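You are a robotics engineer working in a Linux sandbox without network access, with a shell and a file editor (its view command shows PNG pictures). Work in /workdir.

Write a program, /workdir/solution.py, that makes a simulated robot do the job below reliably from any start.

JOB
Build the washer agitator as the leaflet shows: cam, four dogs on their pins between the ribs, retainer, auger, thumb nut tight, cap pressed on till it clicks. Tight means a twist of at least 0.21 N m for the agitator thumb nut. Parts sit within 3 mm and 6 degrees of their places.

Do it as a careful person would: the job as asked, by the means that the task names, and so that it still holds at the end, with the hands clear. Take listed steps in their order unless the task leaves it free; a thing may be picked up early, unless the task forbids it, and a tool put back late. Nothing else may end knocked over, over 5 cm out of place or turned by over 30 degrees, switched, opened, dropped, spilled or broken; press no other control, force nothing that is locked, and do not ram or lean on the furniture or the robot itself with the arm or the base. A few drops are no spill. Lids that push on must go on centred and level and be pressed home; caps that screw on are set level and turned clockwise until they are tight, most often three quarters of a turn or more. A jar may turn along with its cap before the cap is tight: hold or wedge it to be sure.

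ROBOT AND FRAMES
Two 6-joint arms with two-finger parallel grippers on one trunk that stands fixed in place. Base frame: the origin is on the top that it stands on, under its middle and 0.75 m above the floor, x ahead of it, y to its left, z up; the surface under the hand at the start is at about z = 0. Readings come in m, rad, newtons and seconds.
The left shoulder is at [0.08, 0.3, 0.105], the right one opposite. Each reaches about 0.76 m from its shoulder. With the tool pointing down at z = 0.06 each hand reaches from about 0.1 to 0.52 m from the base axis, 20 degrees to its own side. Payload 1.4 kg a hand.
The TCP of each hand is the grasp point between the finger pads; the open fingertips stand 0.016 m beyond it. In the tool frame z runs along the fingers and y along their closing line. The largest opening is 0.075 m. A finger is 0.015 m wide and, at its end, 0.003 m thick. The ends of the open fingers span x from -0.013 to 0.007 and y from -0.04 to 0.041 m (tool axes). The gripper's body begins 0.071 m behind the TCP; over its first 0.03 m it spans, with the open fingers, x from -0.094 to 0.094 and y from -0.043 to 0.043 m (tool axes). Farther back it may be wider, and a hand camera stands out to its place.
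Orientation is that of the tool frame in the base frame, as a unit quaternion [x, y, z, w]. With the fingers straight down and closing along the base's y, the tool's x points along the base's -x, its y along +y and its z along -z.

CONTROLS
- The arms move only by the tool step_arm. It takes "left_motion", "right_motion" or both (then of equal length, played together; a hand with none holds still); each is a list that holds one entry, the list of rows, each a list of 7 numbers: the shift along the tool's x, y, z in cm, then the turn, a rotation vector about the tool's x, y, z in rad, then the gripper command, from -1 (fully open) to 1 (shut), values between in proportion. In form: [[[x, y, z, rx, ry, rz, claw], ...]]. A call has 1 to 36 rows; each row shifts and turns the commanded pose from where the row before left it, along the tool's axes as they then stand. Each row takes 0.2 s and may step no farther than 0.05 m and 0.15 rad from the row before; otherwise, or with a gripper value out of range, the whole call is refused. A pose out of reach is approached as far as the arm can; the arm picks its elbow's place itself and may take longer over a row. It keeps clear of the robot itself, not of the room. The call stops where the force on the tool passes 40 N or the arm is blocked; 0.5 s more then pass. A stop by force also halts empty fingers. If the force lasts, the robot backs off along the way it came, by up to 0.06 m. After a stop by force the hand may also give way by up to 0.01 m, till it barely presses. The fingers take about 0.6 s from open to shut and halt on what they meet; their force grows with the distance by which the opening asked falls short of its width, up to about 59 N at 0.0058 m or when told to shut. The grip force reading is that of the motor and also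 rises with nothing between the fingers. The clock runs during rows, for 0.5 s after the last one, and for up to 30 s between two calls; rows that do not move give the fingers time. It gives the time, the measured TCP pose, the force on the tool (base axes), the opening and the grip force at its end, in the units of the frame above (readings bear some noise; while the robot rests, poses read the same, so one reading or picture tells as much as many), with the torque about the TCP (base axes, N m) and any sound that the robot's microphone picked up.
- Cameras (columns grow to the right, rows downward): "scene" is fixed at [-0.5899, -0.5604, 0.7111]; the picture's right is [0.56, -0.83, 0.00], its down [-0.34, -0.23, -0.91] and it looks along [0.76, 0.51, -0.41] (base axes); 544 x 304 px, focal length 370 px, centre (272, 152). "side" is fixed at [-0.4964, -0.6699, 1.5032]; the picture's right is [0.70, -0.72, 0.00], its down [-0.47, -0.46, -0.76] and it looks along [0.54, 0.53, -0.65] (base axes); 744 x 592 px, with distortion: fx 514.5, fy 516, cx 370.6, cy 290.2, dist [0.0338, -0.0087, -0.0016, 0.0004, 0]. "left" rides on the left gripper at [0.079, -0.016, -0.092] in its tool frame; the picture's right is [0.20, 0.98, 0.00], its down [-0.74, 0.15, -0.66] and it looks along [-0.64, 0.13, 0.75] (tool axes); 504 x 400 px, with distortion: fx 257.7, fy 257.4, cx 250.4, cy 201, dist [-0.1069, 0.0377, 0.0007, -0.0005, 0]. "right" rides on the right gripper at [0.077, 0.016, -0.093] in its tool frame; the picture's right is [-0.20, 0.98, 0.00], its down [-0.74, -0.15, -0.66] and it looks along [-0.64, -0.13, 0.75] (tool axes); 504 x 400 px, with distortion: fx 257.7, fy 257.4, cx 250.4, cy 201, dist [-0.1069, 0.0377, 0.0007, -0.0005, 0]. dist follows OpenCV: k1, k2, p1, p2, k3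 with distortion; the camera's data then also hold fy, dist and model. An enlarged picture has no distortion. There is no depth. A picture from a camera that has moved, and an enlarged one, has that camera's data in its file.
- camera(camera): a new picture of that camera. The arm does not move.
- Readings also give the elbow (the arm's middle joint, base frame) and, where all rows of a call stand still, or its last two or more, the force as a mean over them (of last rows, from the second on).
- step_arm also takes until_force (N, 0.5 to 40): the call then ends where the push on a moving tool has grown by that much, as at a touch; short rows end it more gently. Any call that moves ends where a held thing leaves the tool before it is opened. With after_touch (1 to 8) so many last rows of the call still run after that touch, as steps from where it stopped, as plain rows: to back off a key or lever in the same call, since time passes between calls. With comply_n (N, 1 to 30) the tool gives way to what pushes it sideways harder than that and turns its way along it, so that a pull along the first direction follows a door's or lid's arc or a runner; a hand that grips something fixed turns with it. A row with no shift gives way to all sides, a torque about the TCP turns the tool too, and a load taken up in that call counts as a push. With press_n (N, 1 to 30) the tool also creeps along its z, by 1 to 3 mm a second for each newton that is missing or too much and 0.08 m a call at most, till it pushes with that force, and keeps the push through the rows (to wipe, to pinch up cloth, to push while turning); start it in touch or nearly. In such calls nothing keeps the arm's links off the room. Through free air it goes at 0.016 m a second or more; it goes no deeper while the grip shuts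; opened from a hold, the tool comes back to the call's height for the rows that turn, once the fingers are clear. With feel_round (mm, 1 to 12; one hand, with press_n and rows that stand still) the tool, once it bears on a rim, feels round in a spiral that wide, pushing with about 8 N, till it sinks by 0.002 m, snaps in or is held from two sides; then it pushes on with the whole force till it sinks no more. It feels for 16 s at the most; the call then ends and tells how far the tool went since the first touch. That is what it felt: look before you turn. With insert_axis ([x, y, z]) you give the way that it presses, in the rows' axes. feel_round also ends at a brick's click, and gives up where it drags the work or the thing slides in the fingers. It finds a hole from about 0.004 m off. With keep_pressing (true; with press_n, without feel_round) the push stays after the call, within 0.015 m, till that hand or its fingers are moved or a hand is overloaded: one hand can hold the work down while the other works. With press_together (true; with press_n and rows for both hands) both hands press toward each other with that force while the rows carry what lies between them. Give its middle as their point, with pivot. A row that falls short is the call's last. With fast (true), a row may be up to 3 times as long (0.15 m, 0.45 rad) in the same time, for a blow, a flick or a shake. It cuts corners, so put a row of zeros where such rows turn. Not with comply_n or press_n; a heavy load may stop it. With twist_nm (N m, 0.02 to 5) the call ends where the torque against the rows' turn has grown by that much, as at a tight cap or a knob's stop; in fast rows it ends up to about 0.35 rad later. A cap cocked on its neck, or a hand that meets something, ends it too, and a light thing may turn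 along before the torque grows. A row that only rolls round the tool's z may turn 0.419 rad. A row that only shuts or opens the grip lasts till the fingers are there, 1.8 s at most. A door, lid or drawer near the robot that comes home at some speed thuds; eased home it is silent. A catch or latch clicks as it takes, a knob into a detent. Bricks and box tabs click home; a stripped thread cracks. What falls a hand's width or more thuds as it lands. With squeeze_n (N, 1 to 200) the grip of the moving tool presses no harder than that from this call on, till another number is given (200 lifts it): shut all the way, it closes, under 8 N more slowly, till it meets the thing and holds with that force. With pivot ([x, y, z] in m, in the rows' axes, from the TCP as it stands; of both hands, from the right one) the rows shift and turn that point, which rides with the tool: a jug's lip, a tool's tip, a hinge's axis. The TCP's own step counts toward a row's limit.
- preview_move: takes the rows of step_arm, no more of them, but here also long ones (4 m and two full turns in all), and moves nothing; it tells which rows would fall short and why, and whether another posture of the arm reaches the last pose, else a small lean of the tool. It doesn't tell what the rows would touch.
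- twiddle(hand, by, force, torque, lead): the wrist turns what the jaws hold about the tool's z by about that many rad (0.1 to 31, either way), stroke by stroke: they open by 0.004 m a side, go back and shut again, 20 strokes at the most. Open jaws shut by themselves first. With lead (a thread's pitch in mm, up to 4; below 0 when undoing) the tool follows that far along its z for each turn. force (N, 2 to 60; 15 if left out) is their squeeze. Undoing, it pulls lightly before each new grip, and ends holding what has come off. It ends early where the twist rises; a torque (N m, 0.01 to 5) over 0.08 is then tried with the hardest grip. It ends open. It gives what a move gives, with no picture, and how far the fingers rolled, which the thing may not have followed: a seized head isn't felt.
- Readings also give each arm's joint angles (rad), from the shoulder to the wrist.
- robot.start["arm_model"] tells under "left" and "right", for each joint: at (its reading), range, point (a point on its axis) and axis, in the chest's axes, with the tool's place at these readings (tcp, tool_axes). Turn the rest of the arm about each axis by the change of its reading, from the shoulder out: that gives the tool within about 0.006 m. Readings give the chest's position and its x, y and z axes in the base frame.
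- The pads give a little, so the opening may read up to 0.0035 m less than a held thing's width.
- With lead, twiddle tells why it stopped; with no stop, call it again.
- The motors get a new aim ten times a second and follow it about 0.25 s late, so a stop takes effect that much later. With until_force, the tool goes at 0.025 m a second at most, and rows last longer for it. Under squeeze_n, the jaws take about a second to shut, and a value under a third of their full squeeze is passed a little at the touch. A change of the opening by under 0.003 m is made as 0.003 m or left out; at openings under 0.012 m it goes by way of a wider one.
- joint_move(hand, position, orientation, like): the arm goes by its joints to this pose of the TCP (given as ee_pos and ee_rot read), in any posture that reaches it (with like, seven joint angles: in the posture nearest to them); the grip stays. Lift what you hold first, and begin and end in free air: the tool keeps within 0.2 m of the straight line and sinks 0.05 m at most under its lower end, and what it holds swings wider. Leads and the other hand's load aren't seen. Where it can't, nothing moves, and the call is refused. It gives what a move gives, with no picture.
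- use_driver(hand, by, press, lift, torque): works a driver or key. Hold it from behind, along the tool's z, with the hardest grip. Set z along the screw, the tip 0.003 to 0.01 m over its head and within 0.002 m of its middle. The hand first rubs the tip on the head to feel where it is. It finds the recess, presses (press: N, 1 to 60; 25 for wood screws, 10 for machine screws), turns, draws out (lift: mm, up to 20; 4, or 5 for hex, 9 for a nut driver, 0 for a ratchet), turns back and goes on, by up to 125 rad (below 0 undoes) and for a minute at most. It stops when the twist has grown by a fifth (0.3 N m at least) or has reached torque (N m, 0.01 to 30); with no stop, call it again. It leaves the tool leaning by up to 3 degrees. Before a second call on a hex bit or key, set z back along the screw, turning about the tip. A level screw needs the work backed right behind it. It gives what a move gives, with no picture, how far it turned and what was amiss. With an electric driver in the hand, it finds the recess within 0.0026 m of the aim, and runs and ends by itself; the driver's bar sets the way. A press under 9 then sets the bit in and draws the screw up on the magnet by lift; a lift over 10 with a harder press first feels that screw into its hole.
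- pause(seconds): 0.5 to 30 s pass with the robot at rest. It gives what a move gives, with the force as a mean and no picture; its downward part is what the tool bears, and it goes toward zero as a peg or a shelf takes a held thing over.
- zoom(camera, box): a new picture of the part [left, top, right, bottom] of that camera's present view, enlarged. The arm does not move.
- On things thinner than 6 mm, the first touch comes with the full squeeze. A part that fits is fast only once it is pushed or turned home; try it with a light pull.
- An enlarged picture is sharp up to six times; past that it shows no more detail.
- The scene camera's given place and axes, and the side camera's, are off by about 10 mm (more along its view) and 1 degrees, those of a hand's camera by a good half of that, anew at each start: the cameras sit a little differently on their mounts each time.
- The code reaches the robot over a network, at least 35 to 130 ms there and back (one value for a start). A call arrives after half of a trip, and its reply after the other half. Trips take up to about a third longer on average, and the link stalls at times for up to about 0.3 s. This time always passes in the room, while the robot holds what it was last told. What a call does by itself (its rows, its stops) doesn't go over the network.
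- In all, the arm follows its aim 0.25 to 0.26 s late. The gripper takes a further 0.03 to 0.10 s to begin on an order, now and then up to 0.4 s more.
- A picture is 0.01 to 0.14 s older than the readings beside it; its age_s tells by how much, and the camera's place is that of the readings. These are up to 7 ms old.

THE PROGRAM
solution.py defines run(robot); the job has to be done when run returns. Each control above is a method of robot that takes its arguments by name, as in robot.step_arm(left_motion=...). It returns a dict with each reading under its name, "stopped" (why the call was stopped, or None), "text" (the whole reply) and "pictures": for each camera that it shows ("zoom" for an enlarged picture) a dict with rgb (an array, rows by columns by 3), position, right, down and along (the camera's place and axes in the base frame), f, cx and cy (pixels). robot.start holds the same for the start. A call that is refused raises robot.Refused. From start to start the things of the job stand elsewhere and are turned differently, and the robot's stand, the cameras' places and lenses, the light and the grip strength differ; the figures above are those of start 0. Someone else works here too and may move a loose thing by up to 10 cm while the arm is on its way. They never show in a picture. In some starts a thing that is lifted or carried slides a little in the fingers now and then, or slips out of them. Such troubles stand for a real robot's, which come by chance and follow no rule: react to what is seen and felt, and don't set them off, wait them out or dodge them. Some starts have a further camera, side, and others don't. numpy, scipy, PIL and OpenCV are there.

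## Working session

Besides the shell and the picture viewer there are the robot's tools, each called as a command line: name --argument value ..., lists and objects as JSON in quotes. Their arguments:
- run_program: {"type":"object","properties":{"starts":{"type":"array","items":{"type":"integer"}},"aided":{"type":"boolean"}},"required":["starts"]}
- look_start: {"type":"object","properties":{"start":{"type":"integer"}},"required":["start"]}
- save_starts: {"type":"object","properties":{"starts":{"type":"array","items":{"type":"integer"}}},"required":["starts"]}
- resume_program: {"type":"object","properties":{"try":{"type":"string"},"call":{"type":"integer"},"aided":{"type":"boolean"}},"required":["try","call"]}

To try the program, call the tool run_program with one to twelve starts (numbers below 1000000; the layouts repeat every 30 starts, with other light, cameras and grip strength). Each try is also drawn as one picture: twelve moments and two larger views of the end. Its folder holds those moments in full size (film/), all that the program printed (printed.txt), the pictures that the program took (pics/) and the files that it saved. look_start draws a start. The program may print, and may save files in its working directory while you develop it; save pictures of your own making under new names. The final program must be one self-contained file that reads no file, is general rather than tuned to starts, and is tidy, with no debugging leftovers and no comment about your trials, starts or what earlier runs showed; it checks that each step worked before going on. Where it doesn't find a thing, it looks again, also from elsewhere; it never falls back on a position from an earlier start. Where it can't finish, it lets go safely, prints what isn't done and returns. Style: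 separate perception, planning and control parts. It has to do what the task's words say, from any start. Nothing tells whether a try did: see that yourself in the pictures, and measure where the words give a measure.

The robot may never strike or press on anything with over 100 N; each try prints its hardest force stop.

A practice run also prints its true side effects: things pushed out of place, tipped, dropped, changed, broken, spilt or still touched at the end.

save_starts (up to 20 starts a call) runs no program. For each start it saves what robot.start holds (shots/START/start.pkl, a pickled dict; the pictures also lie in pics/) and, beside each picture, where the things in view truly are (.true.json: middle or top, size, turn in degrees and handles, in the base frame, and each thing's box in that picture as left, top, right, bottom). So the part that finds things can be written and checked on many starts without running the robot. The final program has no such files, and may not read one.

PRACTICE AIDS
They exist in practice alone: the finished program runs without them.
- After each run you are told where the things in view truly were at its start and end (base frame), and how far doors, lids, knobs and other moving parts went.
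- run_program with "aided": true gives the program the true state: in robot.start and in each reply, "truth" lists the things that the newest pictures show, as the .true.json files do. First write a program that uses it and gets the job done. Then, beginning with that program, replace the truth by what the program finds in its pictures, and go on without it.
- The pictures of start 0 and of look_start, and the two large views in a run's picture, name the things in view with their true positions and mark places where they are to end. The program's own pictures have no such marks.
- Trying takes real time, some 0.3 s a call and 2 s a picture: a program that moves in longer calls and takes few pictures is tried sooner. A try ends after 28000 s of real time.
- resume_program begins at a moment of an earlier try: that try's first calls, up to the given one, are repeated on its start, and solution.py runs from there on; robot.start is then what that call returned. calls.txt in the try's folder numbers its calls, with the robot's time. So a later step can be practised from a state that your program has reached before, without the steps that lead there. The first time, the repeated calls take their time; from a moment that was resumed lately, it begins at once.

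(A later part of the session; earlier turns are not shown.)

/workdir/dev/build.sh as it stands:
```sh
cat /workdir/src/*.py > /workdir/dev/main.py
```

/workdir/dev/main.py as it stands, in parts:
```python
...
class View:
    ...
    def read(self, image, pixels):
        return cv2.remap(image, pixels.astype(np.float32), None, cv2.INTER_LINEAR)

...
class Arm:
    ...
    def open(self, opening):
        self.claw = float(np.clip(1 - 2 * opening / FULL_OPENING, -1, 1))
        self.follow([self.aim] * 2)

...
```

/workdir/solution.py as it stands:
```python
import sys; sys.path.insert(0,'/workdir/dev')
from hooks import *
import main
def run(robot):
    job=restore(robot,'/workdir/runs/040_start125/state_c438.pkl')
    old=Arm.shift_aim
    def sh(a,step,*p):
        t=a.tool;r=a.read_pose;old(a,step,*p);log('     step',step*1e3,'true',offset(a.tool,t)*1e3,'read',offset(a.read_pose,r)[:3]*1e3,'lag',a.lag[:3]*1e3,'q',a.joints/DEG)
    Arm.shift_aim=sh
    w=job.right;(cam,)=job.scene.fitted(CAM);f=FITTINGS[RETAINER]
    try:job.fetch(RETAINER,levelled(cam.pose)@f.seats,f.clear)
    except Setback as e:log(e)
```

```bash
cd /workdir; cat src/50_planning.py; cat src/60_control.py
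```

```text
# ======================================================================================
# Planning
# ======================================================================================

FAR_EDGE = 0.43  # the hands avoid the back of the table, where the leaflet and other tall things stand
MAST = (0, 0, 0.06, 0, 1)  # a cylinder: x, y, radius, bottom, top
WRIST_RADIUS = 0.065
JOINT_ROOM = 0.03
JOINT_SWEEP = (1, 1, 1, 0.6, 0.6, 0.4)  # how far each joint moves the hand, in proportion
HOVER = 35 * MM
GAPE = 15 * MM  # how much wider than a part the fingers open to take it,
RELEASE = 8 * MM  # and to let it go


def rests(kind, tilt):
    """Poses, on the ground at the origin, in which a part is tilted by so much the way that the fingers can tip it."""
    if not (tilt and kind.tipping_grasps):
        return ANY_TURN
    turns = [frame(turn=side * tilt * kind.tipping_grasps[0].tool[:3, 1]) for side in (-1, 1)]
    return np.vstack([ANY_TURN @ raised(turn, -apply(turn, kind.skin)[:, 2].min()) for turn in turns])


def cylinders(things):
    rows = [MAST]
    for thing in things:
        for x, y, radius, bottom, top in np.array(thing.kind.bulk) * MM:
            low, high = apply(thing.pose, [(x, y, bottom), (x, y, top)])
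            lean = radius * np.sin(tilt_of(thing.pose))
            rows.append((*(low + high)[:2] / 2, radius + norm((high - low)[:2]) / 2,
                         min(low[2], high[2]) - lean, max(low[2], high[2]) + lean))
    return np.array(rows)


def hand_points(opening, lens):
    """Points over the fingers, the palm, the wrist and the camera, in the tool's frame."""
    heights, backs, thicknesses = np.array(FINGER_SECTIONS[::-1]).T
    finger = [(x, y, z) for z in np.linspace(16, -57, 9) for y in (0, np.interp(z, heights, thicknesses))
              for x in np.linspace(np.interp(z, heights, backs), 6, 2 + int((16 - z) / 9))]
    palm = grid(np.linspace(*PALM[0], 9), np.linspace(*PALM[1], 8), PALM[2][1:])
    wrist = [ring(34, z, 10) - (44, 0, 0) for z in (-90, -130, -170, -210)]
    camera = lens / MM + (9, 0, -9) + np.vstack([22 * unit(grid(*[(-1, 0, 1)] * 3)), [(-35, 0, -8), (-60, 0, -10)]])
    return np.vstack([*both_fingers(finger, opening), palm, *wrist, camera]) * MM


def clearance(poses, points, obstacles):
    """For each pose, the least distance from the points that it carries to the obstacles."""
    placed = apply(poses, points).astype(np.float32)
    least = np.full(len(poses), 0.1)
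    low, high = placed.min((0, 1)) - 0.03, placed.max((0, 1)) + 0.03
    for x, y, radius, bottom, top in obstacles:
        if low[0] - radius < x < high[0] + radius and low[1] - radius < y < high[1] + radius and top > low[2]:
            beside = np.hypot(placed[..., 0] - x, placed[..., 1] - y) - radius
            least = np.minimum(least, np.maximum(beside, np.abs(placed[..., 2] - (top + bottom) / 2)
                                                 - (top - bottom) / 2).min(1))
    return least


def joint_line(start, end):
    return np.linspace(start, end, 2 + int(np.abs((end - start) * JOINT_SWEEP).max() / 0.03))


def shortest_way(stops, is_free, budget=400):
    """Joint angles from the first stop to the second by way of others; lines are checked only when needed."""
    lengths = norm((stops[:, None] - stops) * JOINT_SWEEP) + 0.05
    ways, queue = {0: stops[:1]}, []

    def leave(stop, cost):
        for other in range(len(stops)):
            so_far = cost + lengths[stop, other]
            heapq.heappush(queue, (so_far + 1.5 * lengths[other, 1], so_far, stop, other))

    leave(0, 0)
    while queue and budget and 1 not in ways:
        _, cost, last, stop = heapq.heappop(queue)
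        if stop not in ways:
            budget -= 1
            line = joint_line(stops[last], stops[stop])
            if is_free(line):
                ways[stop] = np.vstack([ways[last], line[1:]])
                leave(stop, cost)
    return ways.get(1)


class Planner:
    """Chooses poses and ways for one arm."""

    def __init__(self, model, mount):
        self.model, self.mount = model, mount
        self.random = np.random.default_rng(0)

    def body(self, opening, load=None):
        points = hand_points(opening, self.mount[:3, 3])
        return points if load is None else np.vstack([points, apply(load.pose, load.kind.skin)])

    def overreach(self, joints, placed):
        """How far the wrist, or the points placed by these joint angles, come beyond the far edge."""
        wrists = self.model.true_wrists(joints)
        return np.maximum(placed[..., 0].max(1), wrists[..., 0].max(1) + WRIST_RADIUS) - FAR_EDGE

    def merit(self, poses, body, obstacles, lift=0.0, least=2 * MM, least_room=JOINT_ROOM, overreach=0.2):
        """How good it is to have the hand at each pose and up to lift over it; -inf where it cannot be."""
        joints, room = self.model.solve(poses)
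        if lift:
            room = np.minimum(room, self.model.solve(raised(poses, lift))[1])
        merit = np.full(len(poses), -np.inf)
        ok = room > least_room
        if ok.any():
            clear = clearance(poses[ok], body, obstacles)
            if lift:
                clear = np.minimum(clear, clearance(raised(poses[ok], lift / 2), body, obstacles))
            placed = apply(poses[ok], body)
            bulky = placed[:, body[:, 2] < -0.05, 2].min(1) > 19 * MM
            beyond = np.maximum(self.overreach(joints[ok], placed), 0)
            merit[ok] = np.where((clear > least) & bulky & (beyond <= overreach),
                                 np.minimum(room[ok] / 0.15, 1) + np.minimum(clear / 0.01, 1) - beyond / 0.02
                                 - 0.1 * np.abs(joints[ok, 5]), -np.inf)
        return merit

    def viewpoints(self, point, distances, body, obstacles):
        """Poses from which the camera sees a point clear of the fingers, the best first."""
        sight = self.mount[:3, :3] @ unit(np.array([0, -0.27, 1]))
        azimuth = self.model.azimuth(point)
        poses = np.array([hand_frame(point, azimuth + heading * DEG, pitch * DEG)
                          @ frame(-self.mount[:3, 3] - far * sight)
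                          for heading, pitch, far in grid(range(-120, 121, 20), range(-10, 41, 10), distances)])
        return self.in_free_air(poses, body, obstacles)

    def outlooks(self, body, obstacles):
        """Poses all round the shoulder from which to look the table over."""
        foot = frame(self.model.points[0] * (1, 1, 0))
        heights = body[:, 2].max() + np.array((0.135, 0.185, 0.22))
        places = np.array([foot @ spin(azimuth * DEG) @ frame((radius, 0, height), (0, -lean * DEG, 0))
                           for azimuth, radius, height, lean
                           in grid(range(-80, 81, 20), (0.16, 0.22, 0.28, 0.34), heights, (0, 17, 34))])
        turns = np.array([hand_frame((0, 0, 0), *angles * DEG) for angles in grid(range(-105, 106, 35), (-20, 0, 20))])
        return self.in_free_air(np.vstack(places[:, None] @ turns), body, obstacles)

    def in_free_air(self, poses, body, obstacles):
        """Those poses that keep well clear of everything, the best first."""
        merit = self.merit(poses, body, obstacles, least=20 * MM, overreach=0) - 0.5 * norm(poses[:, :2, 2])
        merit[poses[:, 2, 3] < 0.06] = -np.inf
        return poses[np.argsort(-merit)[:np.isfinite(merit).sum()]]

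    def transfer(self, thing, options, goals, lift, obstacles):
        """Of some grasps, the best both to take a thing and to have it at one of the goals (and lift over it).

        Gives the merit, the grasp, and the spin of the thing's own frame that goes with it.
        """
        best = (-np.inf, None, None)
        pose, turns = resting(thing.pose), thing.kind.symmetries
        for grasp in options:
            tools, body = pose @ turns @ grasp.tool, self.body(grasp.width + GAPE)
            here = self.merit(tools, body, obstacles, HOVER) - np.abs(tools[:, 2, 1])
            here[apply(tools, body)[..., 2].min(1) < thing.ground[2] - 0.5 * MM] = -np.inf
            if here.max() > -np.inf:
                there = self.merit(goals @ grasp.tool, self.body(grasp.width + RELEASE), obstacles, lift).max()
                merit = here.max() + there - norm(grasp.tool[:2, 2])
                best = max(best, (merit, grasp, turns[here.argmax()]), key=lambda option: option[0])
        return best

    def route(self, start, goal, body, obstacles):
        """Joint angles along a short, free way to a pose."""
        (end,), (room,) = self.model.solve(goal[None])
        if room < 0:
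            raise Setback("a pose is out of reach")

        def clear(joints):
            poses = self.model.true_poses(joints)
            placed = apply(poses, body)
            return np.c_[np.minimum(clearance(poses, body, obstacles), placed[..., 2].min(1) - 0.011),
                         15 * MM - self.overreach(joints, placed)]

        def free(joints):
            """The margins, to things and to the far edge, narrow toward an end that is itself close to them."""
            margins = (slack + norm(joints[:, None] - (start, end))[..., None] * (0.02, 0.04)).min(1)
            return np.all(clear(joints) > np.minimum(15 * MM, margins), 1)

        slack = clear(np.array([start, end])) - 2 * MM
        if free(joint_line(start, end)).all():
            return joint_line(start, end)
        for scatter in (0.15, 0.3, 0.45):
            stops = start + np.clip(self.random.uniform(-0.2, 1.2, (250, 1)), 0, 1) * (end - start)
            stops += self.random.normal((0, -0.5, 0, 0, 0, 0), (1, 1, 1, 1, 0.5, 2), stops.shape) * scatter
            stops = np.clip(stops, *(self.model.limits + (0.05, -0.05)).T)
            way = shortest_way(np.vstack([start, end, stops[free(stops)]]),
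                               lambda line: free(line[::4]).all() and free(line).all())
            if way is not None:
                return way
        raise Setback("no free way for the arm")


# ======================================================================================
# Control
# ======================================================================================

STRIDE = 2.5 * MM  # of a step toward a touch
SEATED = 2.5 * MM  # a part that comes to rest lower than this over its seat is in


class Link:
    """The robot, its latest readings and what it has heard."""

    def __init__(self, robot):
        self.robot, self.readings = robot, robot.start
        self.sounds = ""

    def call(self, control, **arguments):
        try:
            reply = getattr(self.robot, control)(**arguments)
        except self.robot.Refused as refusal:
            raise Setback(f"{control} was refused: {refusal}") from refusal
        if "left_ee_pos" in reply:
            self.readings = reply
        self.sounds += f" {reply.get('heard') or ''}".rstrip()
        return reply


class Arm:
    """One arm with its hand and camera. Poses given to it and by it are true ones, not readings."""

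    def __init__(self, link, hand):
        self.link, self.hand = link, hand
        self.model = ArmModel(link.robot.start, hand)
        self.aim = self.read_pose
        self.claw = -1.0
        self.load = None  # the Thing in the fingers, posed in the tool's frame
        self.lens = self.link.call("camera", camera=hand)["pictures"][hand]
        axes = Rotation.from_matrix(np.transpose([self.lens[axis] for axis in ("right", "down", "along")]))
        self.mount = camera_mount(self.lens, inverse(self.read_pose) @ frame(self.lens["position"], axes.as_rotvec()))

    def reading(self, name):
        return np.array(self.link.readings[f"{self.hand}_{name}"], float)

    @property
    def read_pose(self):
        return frame(self.reading("ee_pos"), Rotation.from_quat(self.reading("ee_rot")).as_rotvec())

    @property
    def joints(self):
        return self.reading("joint angles")[JOINTS]

    @property
    def opening(self):
        return float(self.reading("opening"))

    @property
    def tool(self):
        return self.model.corrected(self.joints[None], self.read_pose)[0]

    @property
    def lag(self):
        return offset(self.aim, self.read_pose)

    def preview(self):
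        """What the hand's camera can see, as a view in the tool's frame whose picture is out of date."""
        return View(self.lens, self.mount, [(hand_cover(self.opening), np.eye(4))])

    def look(self, point=None, radius=None):
        """A view from the hand's camera: all of it, or enlarged round a point."""
        whole = self.preview().seen_from(inverse(self.tool))
        if point is None:
            return View(self.link.call("camera", camera=self.hand)["pictures"][self.hand], whole.camera, whole.covers)
        half = whole.size / 2 * np.clip(radius / whole.pixel_size(point) / (whole.size[1] / 2), 1 / 5, 1)
        middle = np.clip(whole.pixels(point), half, whole.size - half)
        reply = self.link.call("zoom", camera=self.hand, box=np.r_[middle - half, middle + half].tolist())
        return View(reply["pictures"]["zoom"], whole.camera, whole.covers)

    def follow(self, aims, **options):
        """Leads the commanded pose through these readings, one row each; tells whether twist_nm stopped it."""
        stops = [self.aim]
        for aim in aims:
            start, step = stops[-1], offset(aim, stops[-1])
            count = 1 + int(max(norm(step[:3]) / 0.048, norm(step[3:]) / 0.145))
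            stops += [nudge(start, step * (i + 1) / count) for i in range(count)]
        stops = np.array(stops)
        steps = offset(inverse(stops[:-1]) @ stops[1:], np.eye(4)) * (100, 100, 100, 1, 1, 1)
        rows = np.c_[steps, np.full(len(steps), self.claw)].tolist()
        for first in range(0, len(rows), 36):
            reply = self.link.call("step_arm", **{f"{self.hand}_motion": [rows[first:first + 36]]}, **options)
            self.aim = self.read_pose if reply["stopped"] else stops[min(first + 36, len(rows))]
            if reply["stopped"] and "twist_nm" in options and "torque" in reply["stopped"]:
                return True
            if reply["stopped"]:
                raise Setback(f"the {self.hand} arm was stopped: {reply['stopped']}")
            if not options and (norm(self.lag[:3]) > 25 * MM or norm(self.lag[3:]) > 10 * DEG):
                raise Setback(f"the {self.hand} arm fell short of its aim")
        return False

    def relax(self):
        """Sets the commanded pose to the present one."""
        self.aim = self.read_pose
        self.link.call("joint_move", hand=self.hand, position=self.aim[:3, 3].tolist(),
                       orientation=Rotation.from_matrix(self.aim[:3, :3]).as_quat().tolist(),
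                       like=self.reading("joint angles").tolist())

    def drive(self, path, speed, lead=np.zeros(6)):
        """Moves along rows of joint angles, easing in and out, the commanded pose being ahead by lead."""
        poses = self.model.read_poses(path)
        steps = offset(poses[1:], poses[:-1])
        rows = np.r_[0, np.cumsum(np.maximum(norm(steps[:, :3]) / (0.2 * speed), norm(steps[:, 3:]) / 0.11) + 1e-9)]
        ticks = np.linspace(0, 1, 2 + int(1.3 * rows[-1]))[1:]
        at = rows[-1] * (ticks - 0.25 * np.sin(2 * np.pi * ticks) / (2 * np.pi))
        aims = self.model.read_poses(np.transpose([np.interp(at, rows, joint) for joint in path.T]))
        self.follow([nudge(aim, lead) for aim in aims])

    def glide(self, goal, speed=0.06):
        """Moves the tool in a straight line, making up for the present sag if it carries a load."""
        start = self.tool
        joints, room = self.model.solve(np.array([nudge(start, share * offset(goal, start))
                                                  for share in np.linspace(0, 1, 8)]))
        if room[1:].min() < -0.02:
            raise Setback("a pose is out of reach")
        self.drive(joints, speed, self.lag * bool(self.load))

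    def swing(self, centre, angle, sink=0.0, **options):
        """Turns the hand about the vertical through a point while it sinks, keeping up any push."""
        poses = [frame(centre - share * sink * UP, share * angle * UP) @ frame(-centre) @ self.tool
                 for share in np.linspace(0, 1, 2 + int(abs(angle) / (7.5 * DEG)))]
        aims = self.model.read_poses(self.model.solve(np.array(poses))[0])
        return self.follow([nudge(aim, offset(self.aim, aims[0])) for aim in aims[1:]], **options)

    def miss(self, goal, point):
        """The step from the tool's pose to the goal, the shift being that of a point in the tool's frame."""
        return offset(goal @ frame(point), self.tool @ frame(point))

    def shift_aim(self, step, point=np.zeros(3)):
        self.follow([nudge(self.aim @ frame(point), step) @ frame(-point)])

    def settle(self, goal, point=np.zeros(3), within=0.7 * MM):
        """Works off what the soft joints leave of the way to a goal, unless the empty hand is held up."""
        for _ in range(10):
            miss, held_up = self.miss(goal, point), not self.load and norm(self.lag[:3]) > 14 * MM
            if held_up or norm(miss[:3] * (1, 1, 0.6)) < within and norm(miss[3:]) < 1 * DEG:
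                return
            miss[:3] *= min(1, 5 * MM / norm(miss[:3]))
            self.shift_aim(miss * (0.8, 0.8, 0.8, 0.5, 0.5, 0.5), point)

    def lower(self, goal, point, leeway=3 * MM):
        """Steps down toward a goal, steering by leeway at most, till the hand is held up; gives its height."""
        high, low = self.model.read_poses(self.model.solve(np.array([self.tool, raised(self.tool, -0.02)]))[0])
        stride = offset(low @ frame(point), high @ frame(point)) * STRIDE / 0.02
        heights, steered = [], np.zeros(6)
        while True:
            miss = self.miss(goal, point)
            heights.append(-miss[2])
            if heights[-1] < -6 * MM or len(heights) > 3 and heights[-4] - heights[-1] < STRIDE:
                return heights[-1]
            steer = steered + miss * (0.5, 0.5, 0, 0, 0, 0)
            steer *= min(1, leeway / (norm(steer) + 1e-9))
            self.shift_aim(stride + steer - steered, point)
            steered = steer

    def wiggle(self, radius):
        """Circles round the commanded place, so that a part on the edge of its hole slides in."""
        self.follow([frame(shift) @ self.aim for shift in ring(radius, 0, 10)] * 2 + [self.aim])

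    def insert(self, goal, point):
        """Lowers a part into a close fit, wiggling where it catches; gives its height over the goal."""
        height = self.lower(goal, point)
        for radius in (2.5 * MM, 4 * MM, 5.5 * MM):
            if height < SEATED:
                break
            self.wiggle(radius)
            if -self.miss(goal, point)[2] < height - 1.5 * MM:
                height = self.lower(goal, point, leeway=0)
        return height

    def twist(self):
        """The torque about the vertical, as a mean over a moment at rest."""
        self.follow([self.aim] * 3)
        return self.reading("torque")[2]

    def push_down(self, force):
        down = self.read_pose[:3, :3].T @ -UP
        self.follow([self.aim] * 15, press_n=force, insert_axis=down.tolist(), keep_pressing=True)

    def open(self, opening):
        self.claw = float(np.clip(1 - 2 * opening / FULL_OPENING, -1, 1))
        self.follow([self.aim] * 2)

    def shut(self, squeeze):
        self.claw = 1.0
        self.follow([self.aim] * 3, squeeze_n=squeeze)
```

```bash
cd /workdir; sh dev/build.sh; cp dev/main.py solution.py; python3 -c "import ast;ast.parse(open('solution.py').read())"; head -40 solution.py; grep -nE "open\(|pickle|import " solution.py | grep -v "arm.open\|def open" ; mkdir -p tmp/src_042; cp src/*.py tmp/src_042/; cp solution.py tmp/solution_042.py
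```

```text
"""Builds the washer agitator: cam, four dogs, retainer, auger, thumb nut and cap.

The hand cameras find the parts by fitting edge models to their pictures. Each arm first
calibrates its camera on its own fingers, and its joints on a part seen from several sides.
The left hand brings what the right cannot reach to a free spot; the right hand assembles.
"""
import copy
import heapq
import itertools
from collections import namedtuple
from dataclasses import dataclass, field
from functools import cached_property

import cv2
import numpy as np
from scipy.ndimage import gaussian_filter1d
from scipy.optimize import least_squares
from scipy.spatial import ConvexHull
from scipy.spatial.transform import Rotation

MM = 1e-3
DEG = np.pi / 180
UP = np.array([0.0, 0.0, 1.0])


class Setback(Exception):
    """A step did not work out; it may be tried again."""


# ======================================================================================
# Geometry: poses are 4 x 4 matrices, alone or in stacks
# ======================================================================================

inverse = np.linalg.inv


def frame(position=(0, 0, 0), turn=(0, 0, 0)):
    pose = np.eye(4)
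    pose[:3, :3] = Rotation.from_rotvec(turn).as_matrix()
    pose[:3, 3] = position
7:import copy
8:import heapq
9:import itertools
10:from collections import namedtuple
11:from dataclasses import dataclass, field
12:from functools import cached_property
14:import cv2
15:import numpy as np
16:from scipy.ndimage import gaussian_filter1d
17:from scipy.optimize import least_squares
18:from scipy.spatial import ConvexHull
19:from scipy.spatial.transform import Rotation
```

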